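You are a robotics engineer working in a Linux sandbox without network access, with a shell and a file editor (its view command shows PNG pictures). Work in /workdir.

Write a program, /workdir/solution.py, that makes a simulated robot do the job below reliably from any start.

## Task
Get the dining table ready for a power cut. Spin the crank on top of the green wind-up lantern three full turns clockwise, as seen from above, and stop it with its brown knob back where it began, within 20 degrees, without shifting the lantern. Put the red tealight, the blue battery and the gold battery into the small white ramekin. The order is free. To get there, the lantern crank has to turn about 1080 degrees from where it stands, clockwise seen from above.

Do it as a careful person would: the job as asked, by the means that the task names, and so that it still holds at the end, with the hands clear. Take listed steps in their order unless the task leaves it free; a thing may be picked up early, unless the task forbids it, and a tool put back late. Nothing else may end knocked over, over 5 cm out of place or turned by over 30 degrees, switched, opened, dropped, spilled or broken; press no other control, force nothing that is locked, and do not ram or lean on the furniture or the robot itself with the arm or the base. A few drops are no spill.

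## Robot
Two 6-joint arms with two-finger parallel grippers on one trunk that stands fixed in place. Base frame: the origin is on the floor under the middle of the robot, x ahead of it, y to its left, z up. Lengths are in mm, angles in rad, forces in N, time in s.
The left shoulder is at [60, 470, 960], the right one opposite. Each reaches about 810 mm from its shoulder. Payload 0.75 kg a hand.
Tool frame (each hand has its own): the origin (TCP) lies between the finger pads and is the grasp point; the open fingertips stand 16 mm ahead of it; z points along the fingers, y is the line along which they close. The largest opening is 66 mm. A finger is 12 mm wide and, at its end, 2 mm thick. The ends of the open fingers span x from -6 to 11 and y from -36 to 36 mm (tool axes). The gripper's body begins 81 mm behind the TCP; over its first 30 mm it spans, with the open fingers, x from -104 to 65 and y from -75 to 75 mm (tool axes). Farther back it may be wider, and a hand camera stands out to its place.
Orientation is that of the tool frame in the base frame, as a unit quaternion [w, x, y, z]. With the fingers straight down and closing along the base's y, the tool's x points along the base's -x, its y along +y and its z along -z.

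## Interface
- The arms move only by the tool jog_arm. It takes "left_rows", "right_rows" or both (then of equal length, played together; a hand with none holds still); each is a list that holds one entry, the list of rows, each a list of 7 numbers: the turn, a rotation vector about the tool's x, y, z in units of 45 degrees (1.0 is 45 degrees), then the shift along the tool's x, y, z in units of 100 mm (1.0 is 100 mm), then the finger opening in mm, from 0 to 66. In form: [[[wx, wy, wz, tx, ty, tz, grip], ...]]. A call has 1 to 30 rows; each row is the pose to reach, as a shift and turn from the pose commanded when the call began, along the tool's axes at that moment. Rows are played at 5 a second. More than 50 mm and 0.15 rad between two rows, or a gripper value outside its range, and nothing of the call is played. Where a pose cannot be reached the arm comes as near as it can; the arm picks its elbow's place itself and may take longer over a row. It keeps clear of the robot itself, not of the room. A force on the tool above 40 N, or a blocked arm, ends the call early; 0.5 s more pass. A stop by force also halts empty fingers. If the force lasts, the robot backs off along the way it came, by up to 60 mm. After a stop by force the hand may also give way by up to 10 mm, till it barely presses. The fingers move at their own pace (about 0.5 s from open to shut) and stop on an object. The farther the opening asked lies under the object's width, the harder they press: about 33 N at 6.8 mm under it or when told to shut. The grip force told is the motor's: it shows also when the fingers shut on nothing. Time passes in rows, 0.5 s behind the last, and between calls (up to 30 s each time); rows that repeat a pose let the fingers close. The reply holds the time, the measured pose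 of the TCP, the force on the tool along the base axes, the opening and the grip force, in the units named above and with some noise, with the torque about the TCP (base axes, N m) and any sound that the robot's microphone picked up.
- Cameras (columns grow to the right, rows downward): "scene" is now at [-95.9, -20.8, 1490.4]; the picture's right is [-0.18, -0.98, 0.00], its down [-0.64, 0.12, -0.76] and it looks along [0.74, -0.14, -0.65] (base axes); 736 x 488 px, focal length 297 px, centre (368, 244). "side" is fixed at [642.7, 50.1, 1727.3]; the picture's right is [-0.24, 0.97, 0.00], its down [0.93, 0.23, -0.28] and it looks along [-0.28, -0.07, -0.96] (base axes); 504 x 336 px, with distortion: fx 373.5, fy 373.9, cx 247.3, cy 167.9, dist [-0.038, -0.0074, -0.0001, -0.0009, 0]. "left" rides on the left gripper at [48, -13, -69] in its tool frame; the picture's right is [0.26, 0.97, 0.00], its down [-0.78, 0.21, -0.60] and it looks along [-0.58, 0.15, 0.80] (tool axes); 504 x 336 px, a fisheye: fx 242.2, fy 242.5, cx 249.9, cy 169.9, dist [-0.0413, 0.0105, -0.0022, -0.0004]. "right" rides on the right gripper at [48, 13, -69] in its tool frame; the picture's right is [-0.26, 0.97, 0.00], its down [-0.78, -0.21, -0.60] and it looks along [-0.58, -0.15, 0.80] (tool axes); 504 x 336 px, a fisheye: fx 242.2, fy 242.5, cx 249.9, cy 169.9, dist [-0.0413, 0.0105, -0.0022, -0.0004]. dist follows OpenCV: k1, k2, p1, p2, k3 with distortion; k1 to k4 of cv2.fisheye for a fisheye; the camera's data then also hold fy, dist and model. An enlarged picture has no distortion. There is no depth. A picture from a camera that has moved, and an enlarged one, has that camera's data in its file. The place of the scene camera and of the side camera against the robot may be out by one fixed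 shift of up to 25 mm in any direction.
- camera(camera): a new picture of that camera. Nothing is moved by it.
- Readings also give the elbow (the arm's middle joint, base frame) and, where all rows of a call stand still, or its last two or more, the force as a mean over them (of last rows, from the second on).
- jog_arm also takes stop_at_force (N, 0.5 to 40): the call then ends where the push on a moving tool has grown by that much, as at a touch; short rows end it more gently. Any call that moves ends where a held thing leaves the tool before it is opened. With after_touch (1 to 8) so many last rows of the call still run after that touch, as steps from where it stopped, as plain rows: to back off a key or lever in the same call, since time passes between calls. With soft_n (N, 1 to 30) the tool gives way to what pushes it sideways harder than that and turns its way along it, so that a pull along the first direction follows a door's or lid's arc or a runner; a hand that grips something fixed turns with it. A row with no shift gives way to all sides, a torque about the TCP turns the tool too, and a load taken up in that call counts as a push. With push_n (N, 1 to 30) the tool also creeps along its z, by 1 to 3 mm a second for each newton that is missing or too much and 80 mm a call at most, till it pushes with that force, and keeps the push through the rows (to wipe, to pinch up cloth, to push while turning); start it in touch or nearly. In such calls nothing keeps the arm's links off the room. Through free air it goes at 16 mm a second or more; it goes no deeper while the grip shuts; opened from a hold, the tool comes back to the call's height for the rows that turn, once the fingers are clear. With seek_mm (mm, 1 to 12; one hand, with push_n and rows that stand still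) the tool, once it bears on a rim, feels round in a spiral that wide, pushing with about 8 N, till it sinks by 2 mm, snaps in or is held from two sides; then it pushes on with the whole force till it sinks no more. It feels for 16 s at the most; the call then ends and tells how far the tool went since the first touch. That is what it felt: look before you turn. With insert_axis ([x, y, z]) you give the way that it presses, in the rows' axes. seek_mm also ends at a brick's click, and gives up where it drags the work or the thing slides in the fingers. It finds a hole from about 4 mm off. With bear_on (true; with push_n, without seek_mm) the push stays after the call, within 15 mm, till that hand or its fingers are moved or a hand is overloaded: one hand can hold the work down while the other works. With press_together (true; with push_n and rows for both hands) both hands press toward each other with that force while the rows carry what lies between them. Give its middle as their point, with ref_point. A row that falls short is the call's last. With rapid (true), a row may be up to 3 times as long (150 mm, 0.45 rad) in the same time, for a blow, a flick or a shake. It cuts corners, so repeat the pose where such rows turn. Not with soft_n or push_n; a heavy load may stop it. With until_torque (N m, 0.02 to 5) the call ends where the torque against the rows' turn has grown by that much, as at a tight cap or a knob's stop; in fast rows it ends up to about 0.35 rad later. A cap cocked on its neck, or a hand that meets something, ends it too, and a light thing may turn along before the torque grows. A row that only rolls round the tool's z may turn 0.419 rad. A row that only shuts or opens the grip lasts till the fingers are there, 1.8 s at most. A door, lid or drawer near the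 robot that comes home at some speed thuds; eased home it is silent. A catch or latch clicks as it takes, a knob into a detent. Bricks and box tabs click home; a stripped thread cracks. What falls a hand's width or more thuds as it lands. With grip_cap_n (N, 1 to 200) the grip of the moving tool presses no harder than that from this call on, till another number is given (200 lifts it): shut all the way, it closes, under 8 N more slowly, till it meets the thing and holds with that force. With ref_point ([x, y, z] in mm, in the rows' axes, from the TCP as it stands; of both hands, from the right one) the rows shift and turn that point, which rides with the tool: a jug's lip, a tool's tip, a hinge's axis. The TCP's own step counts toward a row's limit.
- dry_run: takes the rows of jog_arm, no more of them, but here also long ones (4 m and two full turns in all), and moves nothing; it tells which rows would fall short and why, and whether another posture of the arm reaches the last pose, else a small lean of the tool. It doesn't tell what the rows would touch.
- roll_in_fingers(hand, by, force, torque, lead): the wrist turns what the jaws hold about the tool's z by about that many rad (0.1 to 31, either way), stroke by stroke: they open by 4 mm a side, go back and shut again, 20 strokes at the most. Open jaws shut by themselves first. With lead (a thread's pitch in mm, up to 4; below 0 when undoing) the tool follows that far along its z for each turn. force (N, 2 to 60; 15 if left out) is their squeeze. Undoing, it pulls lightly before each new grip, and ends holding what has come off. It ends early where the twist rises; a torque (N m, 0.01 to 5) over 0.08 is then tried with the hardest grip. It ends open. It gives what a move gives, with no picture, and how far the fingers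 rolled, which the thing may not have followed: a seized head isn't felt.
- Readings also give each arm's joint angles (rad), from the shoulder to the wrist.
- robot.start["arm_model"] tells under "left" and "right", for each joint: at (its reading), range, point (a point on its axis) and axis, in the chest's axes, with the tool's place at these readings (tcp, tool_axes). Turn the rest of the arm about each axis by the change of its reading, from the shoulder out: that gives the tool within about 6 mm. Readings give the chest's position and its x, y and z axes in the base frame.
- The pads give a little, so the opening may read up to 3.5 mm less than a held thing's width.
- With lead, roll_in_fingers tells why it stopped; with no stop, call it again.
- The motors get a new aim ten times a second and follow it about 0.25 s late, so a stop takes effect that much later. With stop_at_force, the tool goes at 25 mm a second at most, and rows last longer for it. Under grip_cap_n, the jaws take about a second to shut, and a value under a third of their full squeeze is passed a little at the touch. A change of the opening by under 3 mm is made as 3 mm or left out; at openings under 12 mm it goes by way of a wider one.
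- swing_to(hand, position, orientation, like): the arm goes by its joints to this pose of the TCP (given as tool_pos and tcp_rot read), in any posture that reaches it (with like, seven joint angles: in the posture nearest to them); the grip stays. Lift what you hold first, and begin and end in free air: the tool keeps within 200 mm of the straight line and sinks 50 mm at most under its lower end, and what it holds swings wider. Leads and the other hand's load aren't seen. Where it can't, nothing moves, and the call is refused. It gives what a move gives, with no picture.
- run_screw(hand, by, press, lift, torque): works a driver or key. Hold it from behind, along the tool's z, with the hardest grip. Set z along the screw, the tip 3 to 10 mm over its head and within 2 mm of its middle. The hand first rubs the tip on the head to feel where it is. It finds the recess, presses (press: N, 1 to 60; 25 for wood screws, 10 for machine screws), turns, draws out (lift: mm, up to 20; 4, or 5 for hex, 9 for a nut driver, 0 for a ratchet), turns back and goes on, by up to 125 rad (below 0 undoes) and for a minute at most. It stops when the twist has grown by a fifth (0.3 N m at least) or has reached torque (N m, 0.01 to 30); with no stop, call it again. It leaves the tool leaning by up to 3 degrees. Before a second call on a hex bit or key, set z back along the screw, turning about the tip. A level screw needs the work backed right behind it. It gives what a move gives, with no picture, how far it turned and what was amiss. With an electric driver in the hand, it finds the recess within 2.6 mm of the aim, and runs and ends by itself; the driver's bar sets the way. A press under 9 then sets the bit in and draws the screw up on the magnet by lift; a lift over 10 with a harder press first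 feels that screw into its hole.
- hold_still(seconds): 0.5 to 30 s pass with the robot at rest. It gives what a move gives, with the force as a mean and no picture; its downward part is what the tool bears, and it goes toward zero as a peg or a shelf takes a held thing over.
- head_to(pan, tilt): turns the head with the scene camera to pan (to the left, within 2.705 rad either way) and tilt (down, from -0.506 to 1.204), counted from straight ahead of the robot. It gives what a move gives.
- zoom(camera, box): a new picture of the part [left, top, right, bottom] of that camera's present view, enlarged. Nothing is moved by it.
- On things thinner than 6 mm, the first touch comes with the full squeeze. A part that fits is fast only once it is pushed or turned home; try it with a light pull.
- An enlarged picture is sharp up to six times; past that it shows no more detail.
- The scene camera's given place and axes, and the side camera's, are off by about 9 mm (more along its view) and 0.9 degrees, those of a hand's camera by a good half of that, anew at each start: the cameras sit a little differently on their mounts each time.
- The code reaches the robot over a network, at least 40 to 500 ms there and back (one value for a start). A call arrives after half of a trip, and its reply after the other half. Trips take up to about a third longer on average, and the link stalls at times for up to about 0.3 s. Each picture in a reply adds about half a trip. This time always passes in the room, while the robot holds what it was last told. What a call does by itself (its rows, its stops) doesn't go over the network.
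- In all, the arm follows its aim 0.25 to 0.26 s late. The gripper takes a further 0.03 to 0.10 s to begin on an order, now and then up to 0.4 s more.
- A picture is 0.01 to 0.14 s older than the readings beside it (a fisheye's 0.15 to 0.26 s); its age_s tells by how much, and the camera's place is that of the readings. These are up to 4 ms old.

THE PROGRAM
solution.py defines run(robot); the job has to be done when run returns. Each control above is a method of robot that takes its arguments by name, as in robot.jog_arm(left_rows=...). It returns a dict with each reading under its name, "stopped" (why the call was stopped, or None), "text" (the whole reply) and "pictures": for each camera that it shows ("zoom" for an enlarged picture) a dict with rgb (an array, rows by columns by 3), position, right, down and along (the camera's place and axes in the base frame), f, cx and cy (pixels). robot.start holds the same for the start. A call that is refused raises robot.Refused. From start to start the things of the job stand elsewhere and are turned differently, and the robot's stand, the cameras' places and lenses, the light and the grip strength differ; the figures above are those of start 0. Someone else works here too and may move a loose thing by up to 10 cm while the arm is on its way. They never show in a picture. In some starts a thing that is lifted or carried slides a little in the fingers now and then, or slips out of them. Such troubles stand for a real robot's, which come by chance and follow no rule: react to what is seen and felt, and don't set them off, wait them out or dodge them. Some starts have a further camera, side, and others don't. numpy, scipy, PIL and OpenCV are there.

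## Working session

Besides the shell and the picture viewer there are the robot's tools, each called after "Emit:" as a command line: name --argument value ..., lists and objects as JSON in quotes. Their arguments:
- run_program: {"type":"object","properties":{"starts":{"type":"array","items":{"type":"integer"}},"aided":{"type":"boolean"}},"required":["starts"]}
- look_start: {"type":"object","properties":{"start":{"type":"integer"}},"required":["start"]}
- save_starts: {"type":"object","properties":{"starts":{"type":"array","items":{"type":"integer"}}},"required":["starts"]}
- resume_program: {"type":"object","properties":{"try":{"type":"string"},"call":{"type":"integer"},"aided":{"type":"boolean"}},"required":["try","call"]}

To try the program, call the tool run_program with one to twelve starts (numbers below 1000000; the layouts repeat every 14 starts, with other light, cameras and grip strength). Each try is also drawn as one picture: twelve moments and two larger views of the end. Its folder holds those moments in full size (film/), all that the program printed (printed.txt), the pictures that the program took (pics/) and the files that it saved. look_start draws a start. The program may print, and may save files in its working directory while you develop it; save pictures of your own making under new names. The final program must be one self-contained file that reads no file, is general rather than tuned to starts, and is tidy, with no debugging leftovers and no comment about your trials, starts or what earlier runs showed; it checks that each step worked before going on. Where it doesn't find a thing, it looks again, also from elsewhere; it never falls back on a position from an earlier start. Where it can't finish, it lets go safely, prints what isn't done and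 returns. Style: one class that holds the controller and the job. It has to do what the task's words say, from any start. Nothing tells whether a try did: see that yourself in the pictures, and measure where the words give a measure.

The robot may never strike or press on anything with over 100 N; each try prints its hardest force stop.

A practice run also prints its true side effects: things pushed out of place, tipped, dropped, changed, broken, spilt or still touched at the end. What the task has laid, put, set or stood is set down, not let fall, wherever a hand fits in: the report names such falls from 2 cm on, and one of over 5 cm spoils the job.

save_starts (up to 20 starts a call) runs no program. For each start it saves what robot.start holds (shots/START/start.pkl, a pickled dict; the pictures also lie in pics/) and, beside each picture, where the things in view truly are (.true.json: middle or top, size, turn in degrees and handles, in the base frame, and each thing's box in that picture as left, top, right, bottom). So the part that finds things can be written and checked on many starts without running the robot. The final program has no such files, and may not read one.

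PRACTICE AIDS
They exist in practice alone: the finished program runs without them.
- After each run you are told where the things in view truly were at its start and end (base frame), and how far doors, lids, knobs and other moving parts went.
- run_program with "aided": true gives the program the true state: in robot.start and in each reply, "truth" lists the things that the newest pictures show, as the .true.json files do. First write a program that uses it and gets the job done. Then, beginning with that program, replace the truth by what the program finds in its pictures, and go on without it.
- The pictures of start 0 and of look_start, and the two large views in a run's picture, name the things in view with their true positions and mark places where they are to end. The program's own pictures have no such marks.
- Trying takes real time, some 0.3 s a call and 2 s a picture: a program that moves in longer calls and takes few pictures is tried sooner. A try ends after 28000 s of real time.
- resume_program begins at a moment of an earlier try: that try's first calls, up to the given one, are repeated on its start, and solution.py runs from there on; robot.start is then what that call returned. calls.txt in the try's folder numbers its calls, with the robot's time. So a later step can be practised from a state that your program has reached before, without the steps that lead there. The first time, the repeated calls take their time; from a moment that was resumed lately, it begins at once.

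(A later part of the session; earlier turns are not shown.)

View /workdir/tmp/a.png

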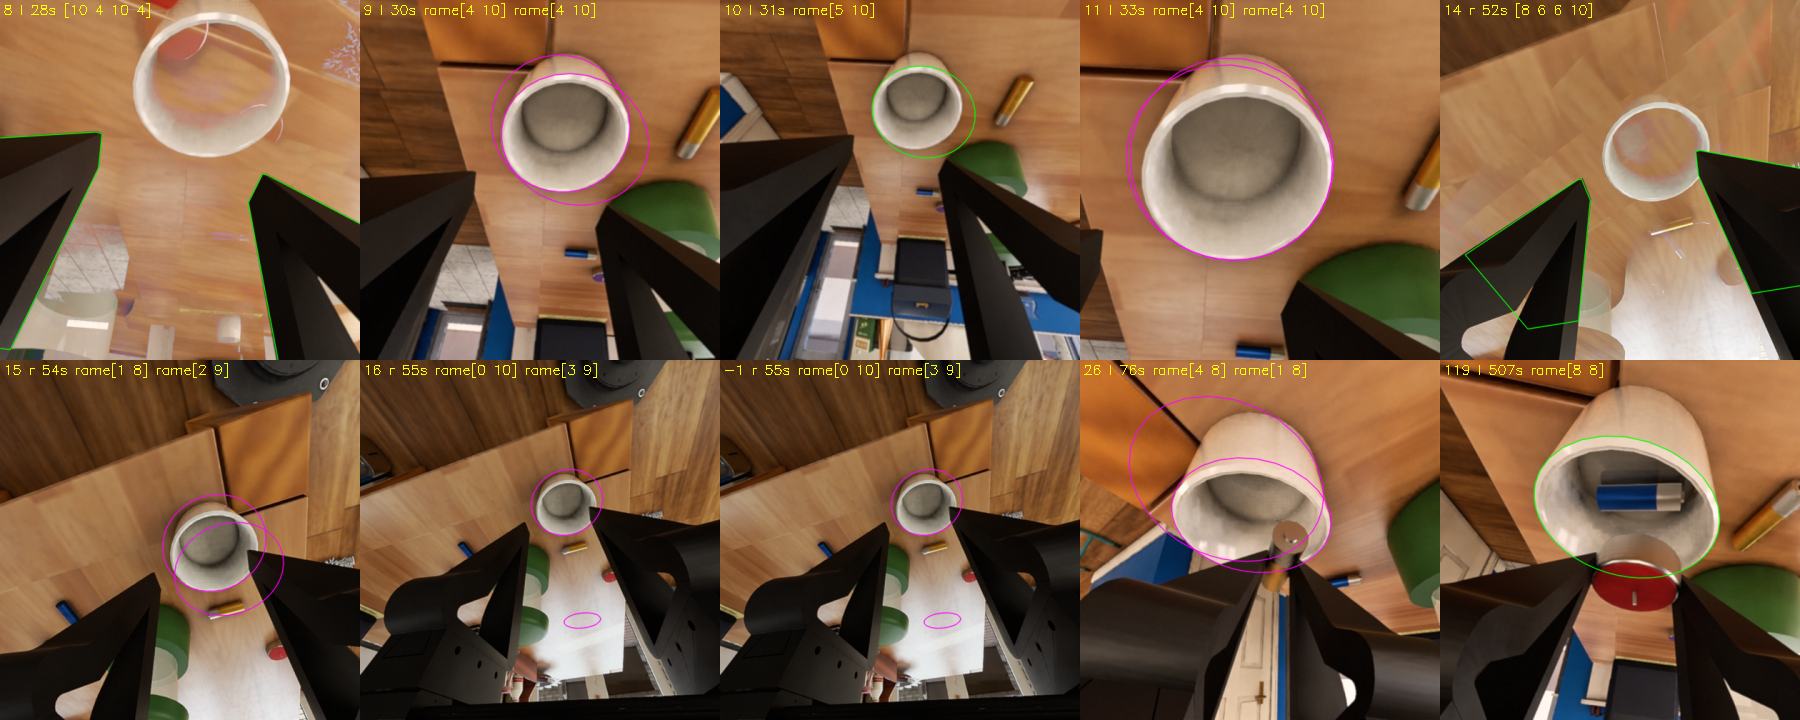

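```bash
cd /workdir; ls; cat mk.sh; wc -l main.py dev.py; sed -n 1,420p main.py
```

```text
__pycache__
base.py
core.py
dev.py
exp1.py
exp10.py
exp11.py
exp12.py
exp13.py
exp14.py
exp15.py
exp2.py
exp3.py
exp4.py
exp5.py
exp6.py
exp7.py
exp8.py
exp9.py
main.py
mk.sh
pics
runs
see.py
shots
solution.py
start0
tmp
vis.py
#!/bin/bash
cd /workdir && cat main.py dev.py > solution.py && python3 -m py_compile solution.py && echo built
 1098 main.py
   38 dev.py
 1136 total
"""Readies the table for a power cut: puts the batteries and the tealight into the ramekin and winds the lantern.

Lengths are in mm. A thing's pose is (x, y, z, lean about x, lean about y, turn), with the angles in degrees.
An arm's posture is its six moving joints in rad, mirrored so that both arms share one model.
"""
import itertools

import cv2
import numpy as np
from scipy.optimize import least_squares
from scipy.spatial.transform import Rotation

HANDS = ("left", "right")
UP = np.array([0.0, 0.0, 1.0])
norm = np.linalg.norm


# ---------------------------------------------------------------- geometry

def unit(v):
    return v / norm(v)


def turn(vector):
    return cv2.Rodrigues(np.array(vector, float))[0]


def rot_y(a):
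    return turn((0, a, 0))


def rot_z(a):
    return turn((0, 0, a))


def rotvec(R):
    return Rotation.from_matrix(R).as_rotvec()


def wrapped(angle, period=360):
    return (angle + period / 2) % period - period / 2


def axes_of(x):
    return turn(np.radians([x[3], x[4], 0])) @ rot_z(np.radians(x[5]))


def placed(points, x):
    return x[:3] + points @ axes_of(x).T


def lathe(*profile):
    """Points on the rings (radius, height) of a round body."""
    a = np.linspace(0, 2 * np.pi, 36, endpoint=False)
    return np.vstack([np.c_[r * np.cos(a), r * np.sin(a), np.full(36, z)] for r, z in profile])


def block(*spans):
    return np.array(list(itertools.product(*(np.linspace(a, b, abs(b - a) // 19 + 2) for a, b in spans))))


def finger(opening, side, length):
    """The corners of a finger's wedge-shaped end, in the tool frame."""
    return np.array([(x, side * y, 16 - h) for h in (0, length) for x in (-2.5 - 0.318 * h, 7.5 + 0.202 * h)
                     for y in (opening / 2 + 0.085 * h, opening / 2 + 1.6 + 0.428 * h)])


def finger_points(opening):
    """Points all along the edges of both fingers, in the tool frame."""
    tips = [finger(opening, side, h)[4:] for side in (1, -1) for h in (*range(0, 48, 4), 54, 62)]
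    return np.vstack(tips + [block((-31, 31), (-27 - int(opening) // 2, 27 + int(opening) // 2), (-56, -69))])


def tool_frames(yaws, pitches, rolls):
    """Orientations with the fingers down, leaning by pitch about the closing line and by roll across it."""
    for yaw, pitch, roll in itertools.product(np.radians(yaws), np.radians(pitches), np.radians(rolls)):
        yield rot_z(yaw) @ turn((roll, 0, 0)) @ rot_y(np.pi - pitch), pitch, roll


GRIPPER_BODY = np.vstack([block((-38, 32), (-75, 75), (-78, -104)), block((38, 65), (-26, 26), (-69, -97)),
                          block((-62, -110), (-22, 22), (-95, -145)), block((-32, 32), (-32, 32), (-110, -230))])

# The lantern, about the middle of its cap's top, with the crank along x.
CRANK, KNOB_RADIUS = 40.0, 12.0
LANTERN_BASE = lathe((61.8, -150), (55.5, -91.6))
LANTERN_CAP = lathe((51.5, -21.3), (51.5, -10.5), (49.5, -3.4), (20, 0))
KNOB = lathe((7.6, 21), (KNOB_RADIUS, 40.2), (11.1, 58.7), (8.8, 61.9)) + (CRANK, 0, 0)

# The other things: the ramekin about the middle of its rim, the rest about their middles.
# A battery lies along x with its bare end ahead, so the coloured sleeve sits back from its middle.
RAMEKIN_DEPTH, RAMEKIN_FLOOR, RAMEKIN_MOUTH = 40.0, 33.0, 39.0
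SLEEVE_BACK = 8.7
SLEEVE = lathe((6.5, -17), (6.5, 17))[:, [2, 0, 1]] - (SLEEVE_BACK, 0, 0)
BATTERY = dict(height=7.2, width=14.5, mark=SLEEVE, patch=(35, 14), radius=27,
               body=lathe(*((7.2, s) for s in np.linspace(-25, 25, 7)))[::3, [2, 0, 1]])
THINGS = {
    "blue battery": BATTERY,
    "gold battery": BATTERY,
    "red tealight": dict(height=7.2, width=38.0, mark=lathe((18, 7)), patch=(31, 31), radius=20,
                         body=lathe((19, -7.2), (10, -7.2), (19, 7.5))[::2]),
    "ramekin": dict(height=44.0, mark=lathe((43.2, 0)), patch=(90, 74), radius=44),
    "lantern": dict(height=146.0, radius=62),
}
BATTERIES = ("blue battery", "gold battery")
LOOSE = BATTERIES + ("red tealight",)

# How the level, open hand meets the knob in each half turn. Side 1 pushes leftwards with the right finger, side -1
# rightwards with the left one. Against the knob's course (0 is straight away from the shoulder): the hand's yaw, and
# how far the knob stands ahead of the fingertips. The yaw keeps the push near the course, so the lantern stays put.
STROKES = {1: ((-10, 32, 53, 137, 185), (-42, -42, -42, 42, 42), (-5, -3, -9, -21, -37)),
           -1: ((0, 38, 95, 115, 140, 167, 190), (-42, -42, 15, 15, 15, 42, 42), (5, -7, -16, -22, -18, -10, -5))}
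WINDING = 1080.0
CRANK_OPENING = 64.0
GRIP_N = 20


# ---------------------------------------------------------------- pictures

def project(pic, points):
    d = np.atleast_2d(points) - pic["position"]
    x, y, z = d @ pic["right"], d @ pic["down"], d @ pic["along"]
    scale = 1 / np.maximum(z, 1e-6)
    if pic.get("model") == "fisheye":
        r = np.hypot(x, y)
        t = np.arctan2(r, z)
        scale = t * (1 + sum(k * t ** (2 * i + 2) for i, k in enumerate(pic["dist"]))) / np.maximum(r, 1e-9)
    return np.c_[pic["cx"] + pic["f"] * x * scale, pic["cy"] + pic.get("fy", pic["f"]) * y * scale]


def rays(pic, pixels):
    return pic["along"] + (np.atleast_2d(pixels) - (pic["cx"], pic["cy"])) / pic["f"] @ [pic["right"], pic["down"]]


def on_level(pic, pixels, z):
    d = rays(pic, pixels)
    return pic["position"] + d * (z - pic["position"][2]) / np.minimum(d[:, 2:], -1e-3)


def pixels_per_mm(pic, point):
    return pic["f"] / max((point - pic["position"]) @ pic["along"], 20)


def carried(pic, p, R):
    """The picture with its camera turned by R and shifted by p."""
    return dict(pic, position=p + R @ pic["position"], **{k: R @ pic[k] for k in ("right", "down", "along")})


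def log_colours(pic):
    return np.moveaxis(np.log(cv2.GaussianBlur(pic["rgb"].astype(np.float32), (0, 0), 1.0) + 8), 2, 0).copy()


def colour_of(name, pic):
    """A mask of the thing's colour, and a score that is high on the thing and low beside it."""
    r, g, b = log_colours(pic)
    yellow = 2 * g - r - b
    yellow -= np.median(yellow)
    dark = np.float32(np.percentile(r, 70)) - r
    if name == "red tealight":
        return (yellow < -0.6) & (r - b > 0.7), np.clip(-yellow, 0, 1.0)
    if name == "blue battery":
        return (b - r > 0.45) & (g - r > 0.15), np.clip(b - r, -0.7, 0.7)
    if name == "gold battery":
        hue = np.where(r - g > 0.03, 3 * g - 2 * r - b, -1)
        return (hue > 0.1) & (r > 4.0), np.clip(hue, -0.15, 0.25)
    if name == "ramekin":
        return (r - b < 0.36) & (g > 4.5), 2 * np.clip(b - r, -0.55, 0) + 0.5 * b
    if name == "lantern":
        return (g - r > 0.12) & (g - b > 0.25), np.clip(g - r, -0.4, 0.25)
    if name == "knob":
        score = np.clip(np.minimum(3.3 * (r - g), 2 * dark), 0, 1)
        return score > 0.55, score
    return dark > 0.55, -np.log(np.exp(r) + 50)


def patches(mask, bridge):
    """The pixels (column, row) of each larger patch of the mask, with gaps up to that wide bridged."""
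    mask = cv2.morphologyEx(mask.astype(np.uint8), cv2.MORPH_CLOSE, np.ones((int(bridge) | 1,) * 2))
    _, labels, stats, _ = cv2.connectedComponentsWithStats(mask)
    largest = 1 + np.argsort(-stats[1:, cv2.CC_STAT_AREA])[:30]
    return [np.argwhere(labels == k)[:, ::-1] for k in largest if stats[k, cv2.CC_STAT_AREA] > 30]


def spot(pic, name, z):
    """Rough poses on the level z of the patches that have the thing's colour and about its size, best first."""
    shape, found = THINGS[name], []
    scale = pic["f"] / (pic["position"][2] - z)
    for pixels in patches(colour_of(name, pic)[0] & ~pic["hidden"], 3 * scale):
        points = on_level(pic, pixels, z)
        spread, directions = np.linalg.eigh(np.cov(points[:, :2].T))
        misfit = np.abs(np.log(np.sqrt(12 * np.abs(spread[::-1]) + 1) / shape["patch"])).max()
        if misfit < 0.6:
            x = np.array([0, 0, 0, 0, 0, np.degrees(np.arctan2(directions[1, 1], directions[0, 1]))])
            x[:2] = (points.mean(0) - placed(shape["mark"], x).mean(0))[:2]
            found.append((misfit, x + (0, 0, z, 0, 0, 0)))
    return [x for _, x in sorted(found, key=lambda f: f[0])]


def silhouette(pic, points):
    return cv2.convexHull(project(pic, points).astype(np.float32))[:, 0].astype(float)


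def sides(polygon):
    edge = np.roll(polygon, -1, 0) - polygon
    length = np.maximum(norm(edge, axis=1), 1e-6)
    return edge, length, np.c_[edge[:, 1], -edge[:, 0]] / length[:, None]


def outside(polygon, pixels):
    """How far each pixel lies outside a convex polygon."""
    _, length, normal = sides(polygon)
    return (pixels @ normal.T - (polygon * normal).sum(1))[:, length > 0.05].max(1, initial=-1e3)


def fill(pic, bodies, grow=0):
    mask = np.zeros(pic["rgb"].shape[:2], np.uint8)
    for body in bodies:
        polygon = np.round(np.clip(silhouette(pic, body), -1e4, 1e4)).astype(np.int32)
        cv2.fillConvexPoly(mask, polygon, 1)
        if grow:
            cv2.polylines(mask, [polygon], True, 1, 2 * grow)
    return mask > 0


def edges_near(score, polygon, span, hidden):
    """The pixels near a polygon where the score falls most steeply outwards; how many of its samples are in sight,
    and how many there are."""
    edge, length, normal = sides(polygon)
    ends = np.cumsum(length)
    s = np.arange(0, ends[-1], max(min(4.0, ends[-1] / 60), ends[-1] / 600))[:-1]
    i = np.searchsorted(ends, s)
    at, normal = polygon[i] + edge[i] * (1 - (ends[i] - s) / length[i])[:, None], normal[i]
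    seen = ((at > 4) & (at < np.array(score.shape[::-1]) - 5)).all(1)
    seen[seen] = ~hidden[at[seen, 1].astype(int), at[seen, 0].astype(int)]
    at, normal = at[seen], normal[seen]
    if len(at) == 0:
        return at, 0, len(s)
    t = np.arange(-span - 3, span + 4.0)
    where = (at[:, None] + t[:, None] * normal[:, None]).astype(np.float32)
    profile = cv2.remap(score, where, None, cv2.INTER_LINEAR, borderMode=cv2.BORDER_REPLICATE)
    drop = profile[:, :-4] - profile[:, 4:]
    k = drop[:, 1:-1].argmax(1) + 1
    a, b, c = (drop[np.arange(len(k)), k + j] for j in (-1, 0, 1))
    shift = t[k + 2] + np.clip(0.5 * (a - c) / np.minimum(a - 2 * b + c, -1e-6), -1, 1)
    return (at + shift[:, None] * normal)[b > max(0.1, 0.3 * np.percentile(b, 75))], len(at), len(s)


def fit(pic, parts, x, doubt, spans, prior=None):
    """Moves convex parts (points and score picture; later ones stand in front) onto their edges. Gives the pose, and
    for each part the share of its visible outline that lies on an edge and the share of its outline in sight."""
    x = np.array(x, float)
    prior = x if prior is None else prior

    def misses(x):
        return [outside(silhouette(pic, placed(points, x)), at) for (points, _), (at, _, _) in zip(parts, found)]

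    for span in spans:
        bodies = [placed(points, x) for points, _ in parts]
        found = [edges_near(score, silhouette(pic, bodies[k]), span, pic["hidden"] | fill(pic, bodies[k + 1:], 4))
                 for k, (_, score) in enumerate(parts)]
        for _ in range(3):
            r = np.concatenate(misses(x))
            J = np.array([(np.concatenate(misses(x + e)) - r) / 0.02 for e in np.eye(6) * 0.02]).T
            weight, hold = 1 / (1 + (4 * r / span) ** 2), (span / 2 / np.array(doubt)) ** 2
            x = x - np.linalg.solve(J.T @ (J * weight[:, None]) + np.diag(hold),
                                    J.T @ (r * weight) + hold * (x - prior))
    return x, np.array([(np.sum(np.abs(r) < 1.8) / max(n, 1), n / total) for r, (_, n, total) in zip(misses(x), found)])


def align(pic, mask, parts, x, slack):
    """The pose, shifted square to the view by up to slack, that best lays the parts on the mask."""
    scale = pixels_per_mm(pic, x[:3])
    pad = int(slack * scale / 4) + 1
    layers = np.where(mask, 1, -0.7) * ~pic["hidden"], fill(pic, [placed(points, x) for points in parts])
    evidence, shape = (cv2.resize(a.astype(np.float32), None, fx=0.25, fy=0.25, interpolation=cv2.INTER_AREA)
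                       for a in layers)
    match = cv2.matchTemplate(np.pad(evidence, pad), shape, cv2.TM_CCORR)
    down, right = (np.array(np.unravel_index(match.argmax(), match.shape)) - pad) * 4 / scale
    return np.r_[x[:3] + right * pic["right"] + down * pic["down"], x[3:]]


def fit_mark(pic, name, mark, x, doubt):
    """The pose at which the thing's coloured part fits the picture, or None."""
    mask, score = colour_of(name, pic)
    spans = [max(3, round(mm * pixels_per_mm(pic, x[:3]))) for mm in (5, 2.5, 1.2, 0)]
    x, ((on_edge, in_sight),) = fit(pic, [(mark, score)], x, doubt, spans)
    area = fill(pic, [placed(mark, x)]) & ~pic["hidden"]
    coloured = name == "ramekin" or mask[area].sum() > 0.4 * area.sum()
    return x if on_edge > 0.45 and in_sight > 0.35 and coloured else None


def fit_lantern(pic, x, slack, swing, doubt):
    """The lantern's pose, with the crank's angle (sought within swing) as its turn, or None."""
    green, green_score = colour_of("lantern", pic)
    brown, brown_score = colour_of("knob", pic)
    body = [(LANTERN_BASE, green_score), (LANTERN_CAP, green_score)]
    for _ in range(2 if slack else 0):
        x = align(pic, green, (LANTERN_BASE, LANTERN_CAP), x, slack)
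    prior = x
    x, _ = fit(pic, body, x, doubt, (30, 15, 8, 5) if slack else (16, 8, 5))
    evidence = np.where(brown, 1, -1) * ~pic["hidden"]
    x[5] = max(x[5] + np.arange(-swing, swing + 1, 3),
               key=lambda a: evidence[fill(pic, [placed(KNOB, np.r_[x[:5], a])])].sum())
    x, (_, cap, knob) = fit(pic, body + [(KNOB, brown_score)], x, doubt, (10, 5, 3), np.r_[prior[:5], x[5]])
    return x if cap[0] > 0.3 and knob[0] > 0.35 and knob[1] > 0.4 else None


def reversed_battery(x):
    """The battery's pose with the same sleeve, but with its bare end the other way."""
    return np.r_[placed(np.array([-2 * SLEEVE_BACK, 0, 0]), x), x[3:5], x[5] + 180]


def bare_end_evidence(pic, x):
    """Positive if grey metal shows where the pose has the battery's bare end rather than at its other end."""
    r, _, b = log_colours(pic)
    end = lathe((3, 13), (3, 21))[:, [2, 0, 1]]
    areas = [fill(pic, [placed(end, y)]) & ~pic["hidden"] for y in (x, reversed_battery(x))]
    ahead, behind = (np.median(np.abs(r - b)[area]) if area.any() else 0.45 for area in areas)
    return behind - ahead


# ---------------------------------------------------------------- the robot and its job

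class PowerCut:
    """The arms' controller, the use of the cameras, and the job. Trouble in a step is raised as RuntimeError."""

    def __init__(self, robot):
        self.robot, self.now = robot, robot.start
        model = robot.start["arm_model"]
        arm = np.array(model["right"]["point"] + [model["right"]["tcp"]])
        self.shoulder = {h: np.add(model[h]["point"][1], robot.start["chest position"]) for h in HANDS}
        self.links = norm(np.diff(arm[[1, 3, 5, 7]], axis=0), axis=1)
        self.bend = np.arccos(unit(arm[3] - arm[1]) @ UP) - model["right"]["at"][1]
        self.sent = {}                                              # the posture last commanded
        self.grip = {h: CRANK_OPENING for h in HANDS}
        self.offset = {h: np.zeros(6) for h in HANDS}               # true joint angles less their readings
        self.falling = {h: np.zeros(6, int) for h in HANDS}         # 1 for a joint whose angle last went down
        self.lag = {h: np.array([[-2.5, 5, -1, -3.5, -2, -4], [2.5, -2, 15, 3.5, 6, 4]]) / 1000 for h in HANDS}
        self.camera = {}                                            # for the hands, in the tool frame
        for h in HANDS:
            p, R = self.read_pose(h)
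            self.camera[h] = carried(robot.start["pictures"][h], -R.T @ p, R.T)
        self.camera_shift = {"scene": np.zeros(3)}                  # corrections of the cameras' given places
        self.sightings = {h: [] for h in HANDS}
        self.table = None
        self.table_for = {}                                         # the table's height as each arm reckons it
        self.where = {}
        self.held = None
        self.contents = {}                                          # poses from the middle of the ramekin's rim
        self.knob = self.knob_goal = None                           # angles that count whole turns
        self.wound = False

    # ------------------------------------------------------------ arm model

    def read_pose(self, hand):
        w, x, y, z = self.now[hand + "_tcp_rot"]
        return np.array(self.now[hand + "_tool_pos"], float), Rotation.from_quat([x, y, z, w]).as_matrix()

    def posture(self, hand):
        mirror = -1 if hand == "left" else 1
        q = np.delete(self.now[hand + "_joint angles"], 2) * (mirror, 1, 1, mirror, 1, mirror)
        return q + (0, self.bend, -self.bend, 0, 0, 0) + self.offset[hand]

    def pose(self, hand):
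        return self.tool_at(hand, self.posture(hand))

    def tool_at(self, hand, q):
        upper = rot_z(q[0]) @ rot_y(q[1])
        fore = upper @ rot_y(q[2])
        R = fore @ rot_z(q[3]) @ rot_y(q[4]) @ rot_z(q[5])
        return self.shoulder[hand] + self.links @ [upper[:, 2], fore[:, 2], R[:, 2]], R

    def joints(self, hand, p, R, reach=600):
        """The elbow-up posture for a pose of the tool, or None if the joints don't allow it."""
        upper, fore, tool = self.links
        wrist = p - tool * R[:, 2] - self.shoulder[hand]
        d = norm(wrist)
        if not 200 < d < reach:
            return None
        line, azimuth = np.arctan2(norm(wrist[:2]), wrist[2]), np.arctan2(wrist[1], wrist[0])
        a = line - np.arccos((upper ** 2 + d ** 2 - fore ** 2) / (2 * upper * d))
        b = line + np.arccos((fore ** 2 + d ** 2 - upper ** 2) / (2 * fore * d))
        M = (rot_z(azimuth) @ rot_y(b)).T @ R
        q = np.array([azimuth, a, b - a, np.arctan2(M[1, 2], M[0, 2]), np.arccos(np.clip(M[2, 2], -1, 1)),
                      np.arctan2(M[2, 1], -M[2, 0])])
        return q if 0.17 < q[4] < 2.1 and max(abs(q[3]), abs(q[5])) < 2.95 else None

    def level_posture(self, hand, tips, heading):
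        """The posture, camera up and wrist bent only sideways, with the fingertips' middle there and that heading."""
        azimuth = np.radians(self.bearing(hand, tips))
        q = np.array([azimuth, 1.0, 0.9, np.pi / 2, heading - azimuth, np.pi / 2])
        free = [0, 1, 2, 4, 5]

        def miss(q):
            p, R = self.tool_at(hand, q)
            return np.r_[p + R @ (5, 0, 16) - tips, 100 * R[2, 1], 100 * (np.arctan2(R[1, 2], R[0, 2]) - heading)]

        for _ in range(12):
            r = miss(q)
            if np.abs(r).max() < 0.02:
                return q if q[2] > 0 else None
            J = np.array([(miss(q + e) - r) / 1e-4 for e in np.eye(6)[free] * 1e-4]).T
            q[free] -= np.clip(np.linalg.lstsq(J, r, rcond=None)[0], -0.3, 0.3)
        return None

    def bearing(self, hand, point):
        d = point[:3] - self.shoulder[hand]
        return np.degrees(np.arctan2(d[1], d[0]))

    def nearer_hand(self, point):
        return min(HANDS, key=lambda h: norm(point[:3] - self.shoulder[h]))

    def beside_lantern(self, angle, distance):
        """A place on the table, in that direction from the lantern."""
        return np.r_[self.where["lantern"][:2], self.table] + rot_z(np.radians(angle)) @ (distance, 0, 0)

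    def clearance(self, hand, q, apart_from=None, table=False):
        """The least gap between the forearm, the hand with its load, and the known things."""
        p, R = self.tool_at(hand, q)
        parts = [finger_points(self.grip[hand]), GRIPPER_BODY] + ([self.load()] if self.held else [])
        elbow = self.shoulder[hand] + self.links[0] * (rot_z(q[0]) @ rot_y(q[1]))[:, 2]
```

```bash
cd /workdir; sed -n 420,800p main.py
```

```text
        elbow = self.shoulder[hand] + self.links[0] * (rot_z(q[0]) @ rot_y(q[1]))[:, 2]
        forearm = np.linspace(p - self.links[2] * R[:, 2], elbow, 8)
        points = np.vstack([p + np.vstack(parts) @ R.T, forearm])
        thickness = np.r_[np.zeros(len(points) - 8), np.full(8, 35)]
        gaps = [points[:, 2] - self.table] if table and self.table else [np.full(len(points), 1e3)]
        for name, x in self.where.items():
            if name != apart_from:
                top = x[2] + {"lantern": 64, "ramekin": 1}.get(name, 8)
                out, over = norm(points[:, :2] - x[:2], axis=1) - THINGS[name]["radius"], points[:, 2] - top
                gaps.append(np.hypot(np.maximum(out, 0), np.maximum(over, 0)) + np.minimum(np.maximum(out, over), 0))
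        return (np.array(gaps) - thickness).min()

    def load(self):
        """Points on the held thing, in the tool frame."""
        return self.held["middle"] + THINGS[self.held["name"]]["body"] @ self.held["axes"].T

    # ------------------------------------------------------------ motion

    def aim_for(self, hand, q):
        """The command that lets the soft joints come to rest at q."""
        falling = self.falling[hand]
        lag = self.lag[hand][falling, range(6)]
        lag[1] += falling[1] * 1e-4 * (self.links[0] * np.sin(q[1]) + self.links[1] * np.sin(q[1] + q[2]))
        return q - self.offset[hand] - lag

    def take_control(self, hand):
        """Commands the arm to where it is, so that later rows start from a known pose."""
        self.settle()
        self.sent[hand] = self.aim_for(hand, self.posture(hand))
        p, R = self.tool_at(hand, self.sent[hand])
        x, y, z, w = Rotation.from_matrix(R).as_quat()
        self.now = self.robot.swing_to(hand=hand, position=p.tolist(), orientation=[w, x, y, z],
                                       like=self.now[hand + "_joint angles"])

    def jog(self, hand, aims, **options):
        p0, R0 = self.tool_at(hand, self.sent[hand])
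        rows = [np.r_[rotvec(R0.T @ R) / (np.pi / 4), R0.T @ (p - p0) / 100, self.grip[hand]].tolist()
                for p, R in (self.tool_at(hand, q) for q in aims)]
        self.now = self.robot.jog_arm(**{hand + "_rows": [rows]}, **options)
        self.sent[hand] = aims[-1]
        if self.now["stopped"] or "out of reach" in self.now["text"]:
            raise RuntimeError(f"the {hand} arm stopped: {self.now['stopped'] or 'out of reach'}")

    def set_grip(self, hand, opening):
        self.grip[hand] = opening
        self.jog(hand, [self.sent[hand]] * 2, grip_cap_n=GRIP_N)

    def follow(self, hand, path):
        """Takes the arm through these postures."""
        if any(q is None for q in path):
            raise RuntimeError(f"the {hand} arm can't take a pose on its way")
        mark, aims = self.posture(hand), [self.sent[hand]]
        for q in path:
            moved = np.abs(q - mark) > (0.0008, 0.0008, 0.0015, 0.004, 0.003, 0.004)
            self.falling[hand] = np.where(moved, q < mark, self.falling[hand]).astype(int)
            mark = np.where(moved, q, mark)
            aim = self.aim_for(hand, q)
            (p0, R0), (p1, R1) = self.tool_at(hand, aims[-1]), self.tool_at(hand, aim)
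            n = int(max(norm(p1 - p0) / 45, norm(rotvec(R0.T @ R1)) / 0.14)) + 1
            aims += list(np.linspace(aims[-1], aim, n + 1)[1:])
        del aims[0]
        while aims:
            # A call shouldn't end with the wrist straight, where its two rolling joints line up.
            n = len(aims) if len(aims) <= 30 else max(range(15, 31), key=lambda n: (abs(aims[n - 1][4]) > 0.15, n))
            self.jog(hand, aims[:n])
            del aims[:n]

    def straight(self, hand, p, R, step):
        p0, R0 = self.pose(hand)
        w = rotvec(R0.T @ R)
        n = int(max(norm(p - p0) / step, norm(w) / 0.08)) + 1
        return [self.joints(hand, p0 + (p - p0) * s, R0 @ turn(w * s)) for s in np.linspace(0, 1, n + 1)[1:]]

    def move(self, hand, p, R, step=10.0, within=np.inf):
        """A slow, straight move, from whose miss the joints' lag is learnt."""
        for _ in range(3):
            start, path = self.posture(hand), self.straight(hand, p, R, step)
            self.follow(hand, path)
            miss = np.clip(self.posture(hand) - path[-1], -0.006, 0.006)
            self.lag[hand][self.falling[hand], range(6)] += 0.5 * miss * (np.abs(path[-1] - start) > 0.002)
            if norm(self.pose(hand)[0] - p) < within:
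                return

    @staticmethod
    def sweep(*stops):
        path = []
        for a, b in zip(stops, stops[1:]):
            n = int(np.abs((b - a) / (0.06, 0.06, 0.08, 0.13, 0.13, 0.13)).max()) + 1
            path += list(np.linspace(a, b, n + 1)[1:])
        return path

    def travel(self, hand, goal):
        """Goes to a posture by the lowest route that keeps clear. A load goes straight, over the table, if it can."""
        if goal is None:
            raise RuntimeError(f"the {hand} arm can't reach its goal")
        start, lift = self.posture(hand), np.array([0, -1, 0, 0, 0, 0])
        routes = [self.sweep(start, goal)]
        routes += [self.sweep(start, start + by * lift, goal + by * lift, goal) for by in (0.1, 0.2, 0.3, 0.45, 0.6)]
        if self.held:
            line = self.straight(hand, *self.tool_at(hand, goal), 20)
            if all(q is not None for q in line) and np.abs(np.diff([start] + line, axis=0)).max() < 0.5:
                routes.insert(0, line)
        ends = min(self.clearance(hand, q, table=True) for q in (start, goal))
        wanted = min(ends - 4, 20 if self.held else 45)
        self.follow(hand, max(routes, key=lambda path: min(wanted, *(self.clearance(hand, q, table=True) for q in path))))

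    def park(self, hand):
        side = 1 if hand == "left" else -1
        goal = self.joints(hand, self.shoulder[hand] + (260, -60 * side, 110), rot_z(-0.23 * side) @ rot_y(np.pi))
        if np.abs(goal - self.posture(hand)).max() > 0.15:
            self.travel(hand, goal)

    def withdraw(self, hand):
        """Lifts the hand clear of whatever it works at, bends the wrist its usual way, and parks the arm."""
        start = self.posture(hand)
        if self.clearance(hand, start, table=True) < 60 or start[4] < 0.3:
            lifted = start - (0, 0.15, 0, 0, 0, 0)
            bent = np.r_[lifted[:4], max(lifted[4], 0.5), lifted[5]]
            self.follow(hand, list(np.linspace(start, lifted, 8)[1:]) + self.sweep(lifted, bent))
        self.park(hand)

    def hover(self, hand, point, distance):
        """Points the hand at a place from that far above it."""
        def cost(plan):
            q, pitch = plan
            return 30 * pitch ** 2 + 2 * q[5] ** 2 + 0.02 * max(50 - self.clearance(hand, q), 0) ** 2

        frames = tool_frames(self.bearing(hand, point) + np.arange(-60, 61, 20), range(0, 61, 5), [0])
        plans = [(self.joints(hand, point - distance * R[:, 2], R, 585), pitch) for R, pitch, _ in frames]
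        self.travel(hand, min((p for p in plans if p[0] is not None), key=cost, default=[None])[0])

    # ------------------------------------------------------------ seeing

    def zoom(self, camera, centre, radius):
        """An enlarged picture of a place, with its camera's corrected data and a mask of what the fingers hide.
        For a hand's camera, the place and the data are in the tool frame."""
        view = self.camera[camera]
        size = np.array(view["rgb"].shape[1::-1]) - 1
        half = min(view["f"] * np.arctan(radius / norm(centre - view["position"])), size.min() / 2)
        middle = np.clip(project(view, centre)[0], half, size - half)
        box = [int(v) for v in (*(middle - half), *(middle + half))]
        pic, fingers = self.robot.zoom(camera=camera, box=box)["pictures"]["zoom"], []
        if camera in HANDS:
            p, R = self.read_pose(camera)
            pic = carried(pic, -R.T @ p, R.T)
            if camera in self.camera_shift:
                fingers = [finger(self.now[camera + "_width"], side, 62) for side in (1, -1)]
        pic = carried(pic, self.camera_shift.get(camera, 0), np.eye(3))
        return dict(pic, hidden=fill(pic, fingers, 6))

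    def settle(self):
        self.now = self.robot.hold_still(seconds=0.5)

    def look(self, camera, centre, radius):
        """An enlarged picture of a place in the base frame."""
        if camera not in HANDS:
            return self.zoom(camera, centre, radius)
        self.settle()
        p, R = self.pose(camera)
        return carried(self.zoom(camera, R.T @ (centre - p), radius), p, R)

    def look_at_fingers(self, hand):
        self.settle()
        return self.zoom(hand, 12 * UP, 52)

    def calibrate_camera(self, hand):
        """Finds from the look of the fingers where the hand's camera truly sits. The pictures from several places
        are merged by their brightest pixels, which leaves the dark fingers on a bright ground."""
        self.camera_shift.pop(hand, None)
        self.set_grip(hand, 44)
        side, pictures = 1 if hand == "left" else -1, []
        for angle in (95 + 9 * self.tries, 120 + 9 * self.tries):
            self.hover(hand, self.beside_lantern(side * angle, 200), 130)
            pictures.append(self.look_at_fingers(hand))
        self.hover(hand, self.where["ramekin"][:3], 85)
        pictures.append(self.look_at_fingers(hand))
        pic = dict(pictures[0], rgb=np.max([p["rgb"] for p in pictures], 0))
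        mask, score = colour_of("fingers", pic)
        fingers = [finger(self.now[hand + "_width"], side, 45) for side in (1, -1)]
        x, match = fit(pic, [(f, score) for f in fingers], align(pic, mask, fingers, np.zeros(6), 14),
                       (8, 8, 8, 0.01, 0.01, 0.01), (40, 20, 10, 5, 3), np.zeros(6))
        if match[:, 0].min() < 0.45:
            raise RuntimeError(f"the {hand} fingers don't show clearly")
        self.camera_shift[hand] = -x[:3]

    def calibrate_arm(self, hand, x, same_place=False):
        """Refines the joints' offsets by a sighting of a thing that stands upright (and, if so told, where it stood
        at the sighting before). Gives the thing's pose under the new offsets."""
        sightings = self.sightings[hand]
        p, R = self.pose(hand)
        visit = sightings[-1][0] if same_place else len(sightings)
        sightings.append((visit, self.posture(hand) - self.offset[hand], R.T @ (x[:3] - p), R.T @ axes_of(x)[:, 2]))
        visits = np.array([s[0] for s in sightings])

        def misses(offset):
            poses = [self.tool_at(hand, s[1] + offset) for s in sightings]
            places = np.array([p + R @ s[2] for (p, R), s in zip(poses, sightings)])
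            leans = np.array([(R @ s[3])[:2] for (_, R), s in zip(poses, sightings)])
            spread = places - [places[visits == v].mean(0) for v in visits]
            return np.r_[spread.ravel(), np.degrees(leans).ravel() / 0.8, np.degrees(offset) / (1.2, 1, 1.6, 3.5, 3, 3.5)]

        self.offset[hand] = least_squares(misses, self.offset[hand], loss="soft_l1", f_scale=1.5, x_scale=0.01).x
        p1, R1 = self.pose(hand)
        return np.r_[p1 + R1 @ R.T @ (x[:3] - p), 0, 0, x[5] + np.degrees(rotvec(R1 @ R.T)[2])]

    def see(self, camera, name, x, slack):
        """The pose of a thing that is expected within slack of x, and the picture; None if it isn't seen."""
        shape = THINGS[name]
        pic = self.look(camera, x[:3], shape["radius"] + 8 + slack)
        if self.held and camera in HANDS:
            p, R = self.pose(camera)
            pic["hidden"] |= fill(pic, [p + self.load() @ R.T], 6)
        guesses = [align(pic, colour_of(name, pic)[0], [shape["mark"]], x, slack)] + spot(pic, name, x[2])[:3]
        doubt = (15, 15, 15, 3, 3, 15) if camera in HANDS else (15, 15, 0.1, 0.3, 0.3, 15)
        for guess in guesses:
            guess[:3] = on_level(pic, project(pic, guess[:3]), x[2])
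            seen = fit_mark(pic, name, shape["mark"], guess, doubt)
            if seen is not None and abs(seen[2] - x[2]) < 20 + slack / 2:
                return seen, pic
        return None, pic

    def see_near(self, hand, name, x, slack):
        """Like see, with a second look farther round; the thing has to be found."""
        for reach in (slack, 130):
            seen, pic = self.see(hand, name, x, reach)
            if seen is not None:
                return (seen, pic) if reach == slack else self.see_near_again(hand, name, seen, pic)
        raise RuntimeError(f"the {hand} hand doesn't see the {name}")

    def see_near_again(self, hand, name, seen, pic):
        closer = self.see(hand, name, seen, 15)
        return (seen, pic) if closer[0] is None else closer

    def see_ramekin(self, hand, slack=25):
        seen, _ = self.see_near(hand, "ramekin", self.where["ramekin"], slack)
        x = self.where["ramekin"] = self.calibrate_arm(hand, seen)
        self.table_for[hand] = x[2] - THINGS["ramekin"]["height"]
        return x

    def see_lantern(self, camera, x, slack, swing, doubt=(15, 15, 15, 3, 3, 15)):
        return fit_lantern(self.look(camera, x[:3] - 25 * UP, 95 + slack), x, slack, swing, doubt)

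    def find_lantern(self):
        """Turns the head till it shows the lantern, whose size tells its distance and so the table's height."""
        for pan, tilt in ((0, 0.85), (0, 0.6), (0.6, 0.8), (-0.6, 0.8)):
            self.robot.head_to(pan=pan, tilt=tilt)
            self.camera["scene"] = self.robot.camera(camera="scene")["pictures"]["scene"]
            pic = carried(self.camera["scene"], self.camera_shift["scene"], np.eye(3))
            for pixels in patches(colour_of("lantern", pic)[0], 9)[:5]:
                depth = pic["f"] * 2 * THINGS["lantern"]["radius"] / (np.ptp(pixels[:, 0]) + 4)
                top = pic["position"] + depth * rays(pic, (pixels.min(0) + pixels.max(0)) / 2)[0] + 85 * UP
                offset = top - self.shoulder[self.nearer_hand(top)]
                if norm(offset) > 1000 or offset[2] > 200:
                    continue
                x = self.see_lantern("scene", np.r_[top, 0, 0, 0], 70, 180, (60, 60, 60, 1, 1, 15))
                if x is not None:
                    self.where["lantern"] = x * (1, 1, 1, 0, 0, 1)
                    self.table = x[2] - THINGS["lantern"]["height"]
                    return
        raise RuntimeError("the lantern isn't seen")

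    def find_in(self, camera, pic, name):
        """Checks the likely patches of a wide picture closely, and gives the pose of the one that is the thing."""
        lantern = placed(np.vstack([LANTERN_BASE, LANTERN_CAP]), self.where["lantern"])
        pic = dict(pic, hidden=pic["hidden"] | fill(pic, [lantern]))
        for rough in spot(pic, name, self.table + THINGS[name]["height"])[:6]:
            if norm(rough[:3] - self.shoulder[self.nearer_hand(rough)]) < 820:
                x, close = self.see(camera, name, rough, 25)
                if x is not None:
                    return reversed_battery(x) if name in BATTERIES and bare_end_evidence(close, x) < 0 else x
        return None

    def survey(self, names):
        """Parks the arms and finds these things afresh with the head's camera. Those not seen become unknown."""
        for hand in HANDS:
            self.park(hand)
        wide = self.look("scene", self.beside_lantern(0, 0), 420)
        for name in names:
            x = self.find_in("scene", wide, name)
            self.where.pop(name, None)
            if x is not None:
                self.where[name] = x

    def search(self, name):
        """Seeks a thing with the hands' cameras, over the ramekin and all round the lantern."""
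        places = [self.beside_lantern(angle, 180) for angle in (130, 70, 20, -20, -70, -130)]
        if "ramekin" in self.where:
            places.insert(0, np.r_[self.where["ramekin"][:2], self.table])
        for place in places:
            hand = self.nearer_hand(place)
            self.park(HANDS[hand == "left"])
            self.hover(hand, place, 240)
            x = self.find_in(hand, self.look(hand, place, 300), name)
            if x is not None:
                self.where[name] = x
                return self.park(hand)
        raise RuntimeError(f"the {name} isn't seen")

    def locate(self, name):
        """Surveys the ramekin and what is still to go into it, and searches on for the ramekin and this thing."""
        self.survey(["ramekin"] + [n for n in LOOSE if n not in self.contents])
        for wanted in ("ramekin", name):
            if wanted not in self.where:
                self.search(wanted)
        return self.where[name]

    # ------------------------------------------------------------ filling the ramekin

    def in_ramekin(self, x):
        return norm(x[:2] - self.where["ramekin"][:2]) < RAMEKIN_MOUTH

    def grasp_point(self, name, R):
        """Where in the tool frame the thing's middle comes to lie when the fingertips reach just down to the table."""
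        tips = finger(THINGS[name]["width"] + 4, 1, 0)
        lowest = (np.vstack([tips, tips * (1, -1, 1)]) - (2, 0, 16)) @ R[2]
        return np.array([2, 0, 16 + (THINGS[name]["height"] - 0.5 + lowest.min()) / R[2, 2]])

    def plan_grasp(self, hand, name, x):
        """The cost and the orientation of the best grasp. It leans about as the arm will have to at the ramekin."""
        far = norm((self.where["ramekin"] - np.r_[self.shoulder[hand], 0, 0, 0])[:2])
        lean = np.arcsin(np.clip((far - 575) / self.links[2], 0, 0.5)) * (0.4 if name in BATTERIES else 0.9)
        yaws, rolls = ((x[5], x[5] + 180), range(-28, 29, 4)) if name in BATTERIES else (range(0, 360, 10), (-7, 0, 7))
        best = np.inf, None
        for R, pitch, roll in tool_frames(yaws, range(-45, 46, 5), rolls):
            cost = 30 * (pitch - lean) ** 2 + 80 * roll ** 2
            postures = [self.joints(hand, x[:3] - s * R[:, 2], R, 588) for s in (9, 50, 95)] if cost < best[0] else [None]
            if any(q is None for q in postures):
                continue
            gap = min(self.clearance(hand, q, apart_from=name) for q in postures)
            stretch = norm(x[:3] - (self.links[2] + 9) * R[:, 2] - self.shoulder[hand])
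            cost += 0.4 * postures[0][5] ** 2 + 0.03 * max(22 - gap, 0) ** 2 + 0.15 * max(stretch - 570, 0)
            if gap > 2 and cost < best[0]:
                best = cost, R
        return best

    def close_in(self, hand, name, x):
        """Brings the open fingers to just above the thing, following it if it is moved. Gives its pose and the tool's."""
        near, evidence = False, 0
        for _ in range(8):
            if near:
                self.move(hand, x[:3] - R @ (2, 0, 38), R)
            else:
                R = self.plan_grasp(hand, name, x)[1]
                if R is None:
                    raise RuntimeError(f"the {hand} hand finds no grasp on the {name}")
                self.travel(hand, self.joints(hand, x[:3] - 95 * R[:, 2], R))
            seen, pic = self.see_near(hand, name, x, 12 if near else 30)
            twist = wrapped(seen[5] - x[5], 180) if name in BATTERIES else 0
            if name in BATTERIES and abs(wrapped(seen[5] - x[5])) > 90:
                seen = reversed_battery(seen)
            moved = norm(seen[:3] - x[:3]) > (10 if near else 25) or abs(twist) > 15
            if name in BATTERIES:
                evidence = bare_end_evidence(pic, seen) + (0 if moved else evidence)
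                if evidence < 0:
                    seen, evidence = reversed_battery(seen), -evidence
            level = seen[2] + np.clip(0.4 * (self.table_for[hand] + THINGS[name]["height"] - seen[2]), -2.5, 2.5)
            x = self.where[name] = np.r_[on_level(pic, project(pic, seen[:3]), level)[0], 0, 0, seen[5]]
            R = rot_z(np.radians(twist)) @ R
            if near and not moved:
                return x, R
            near = not moved
        raise RuntimeError(f"the {name} doesn't stay in its place")

    def holds(self, hand, name):
        return -5 < self.now[hand + "_width"] - THINGS[name]["width"] < 3

    def pick(self, hand, name, x):
        self.set_grip(hand, THINGS[name]["width"] + 15)
        x, R = self.close_in(hand, name, x)
        middle = self.grasp_point(name, R)
        p = x[:3] - R @ middle
        self.move(hand, p - 14 * R[:, 2], R, within=2)
        self.move(hand, p, R, step=5, within=2.5)
        self.set_grip(hand, 0)
        if not self.holds(hand, name):
            self.set_grip(hand, THINGS[name]["width"] + 15)
            raise RuntimeError(f"the fingers missed the {name}")
        self.held = dict(hand=hand, name=name, middle=middle, axes=R.T @ axes_of(x), source=(p, R))
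        del self.where[name]
        self.move(hand, p + 64 * unit(UP - R[:, 2]), R)
```

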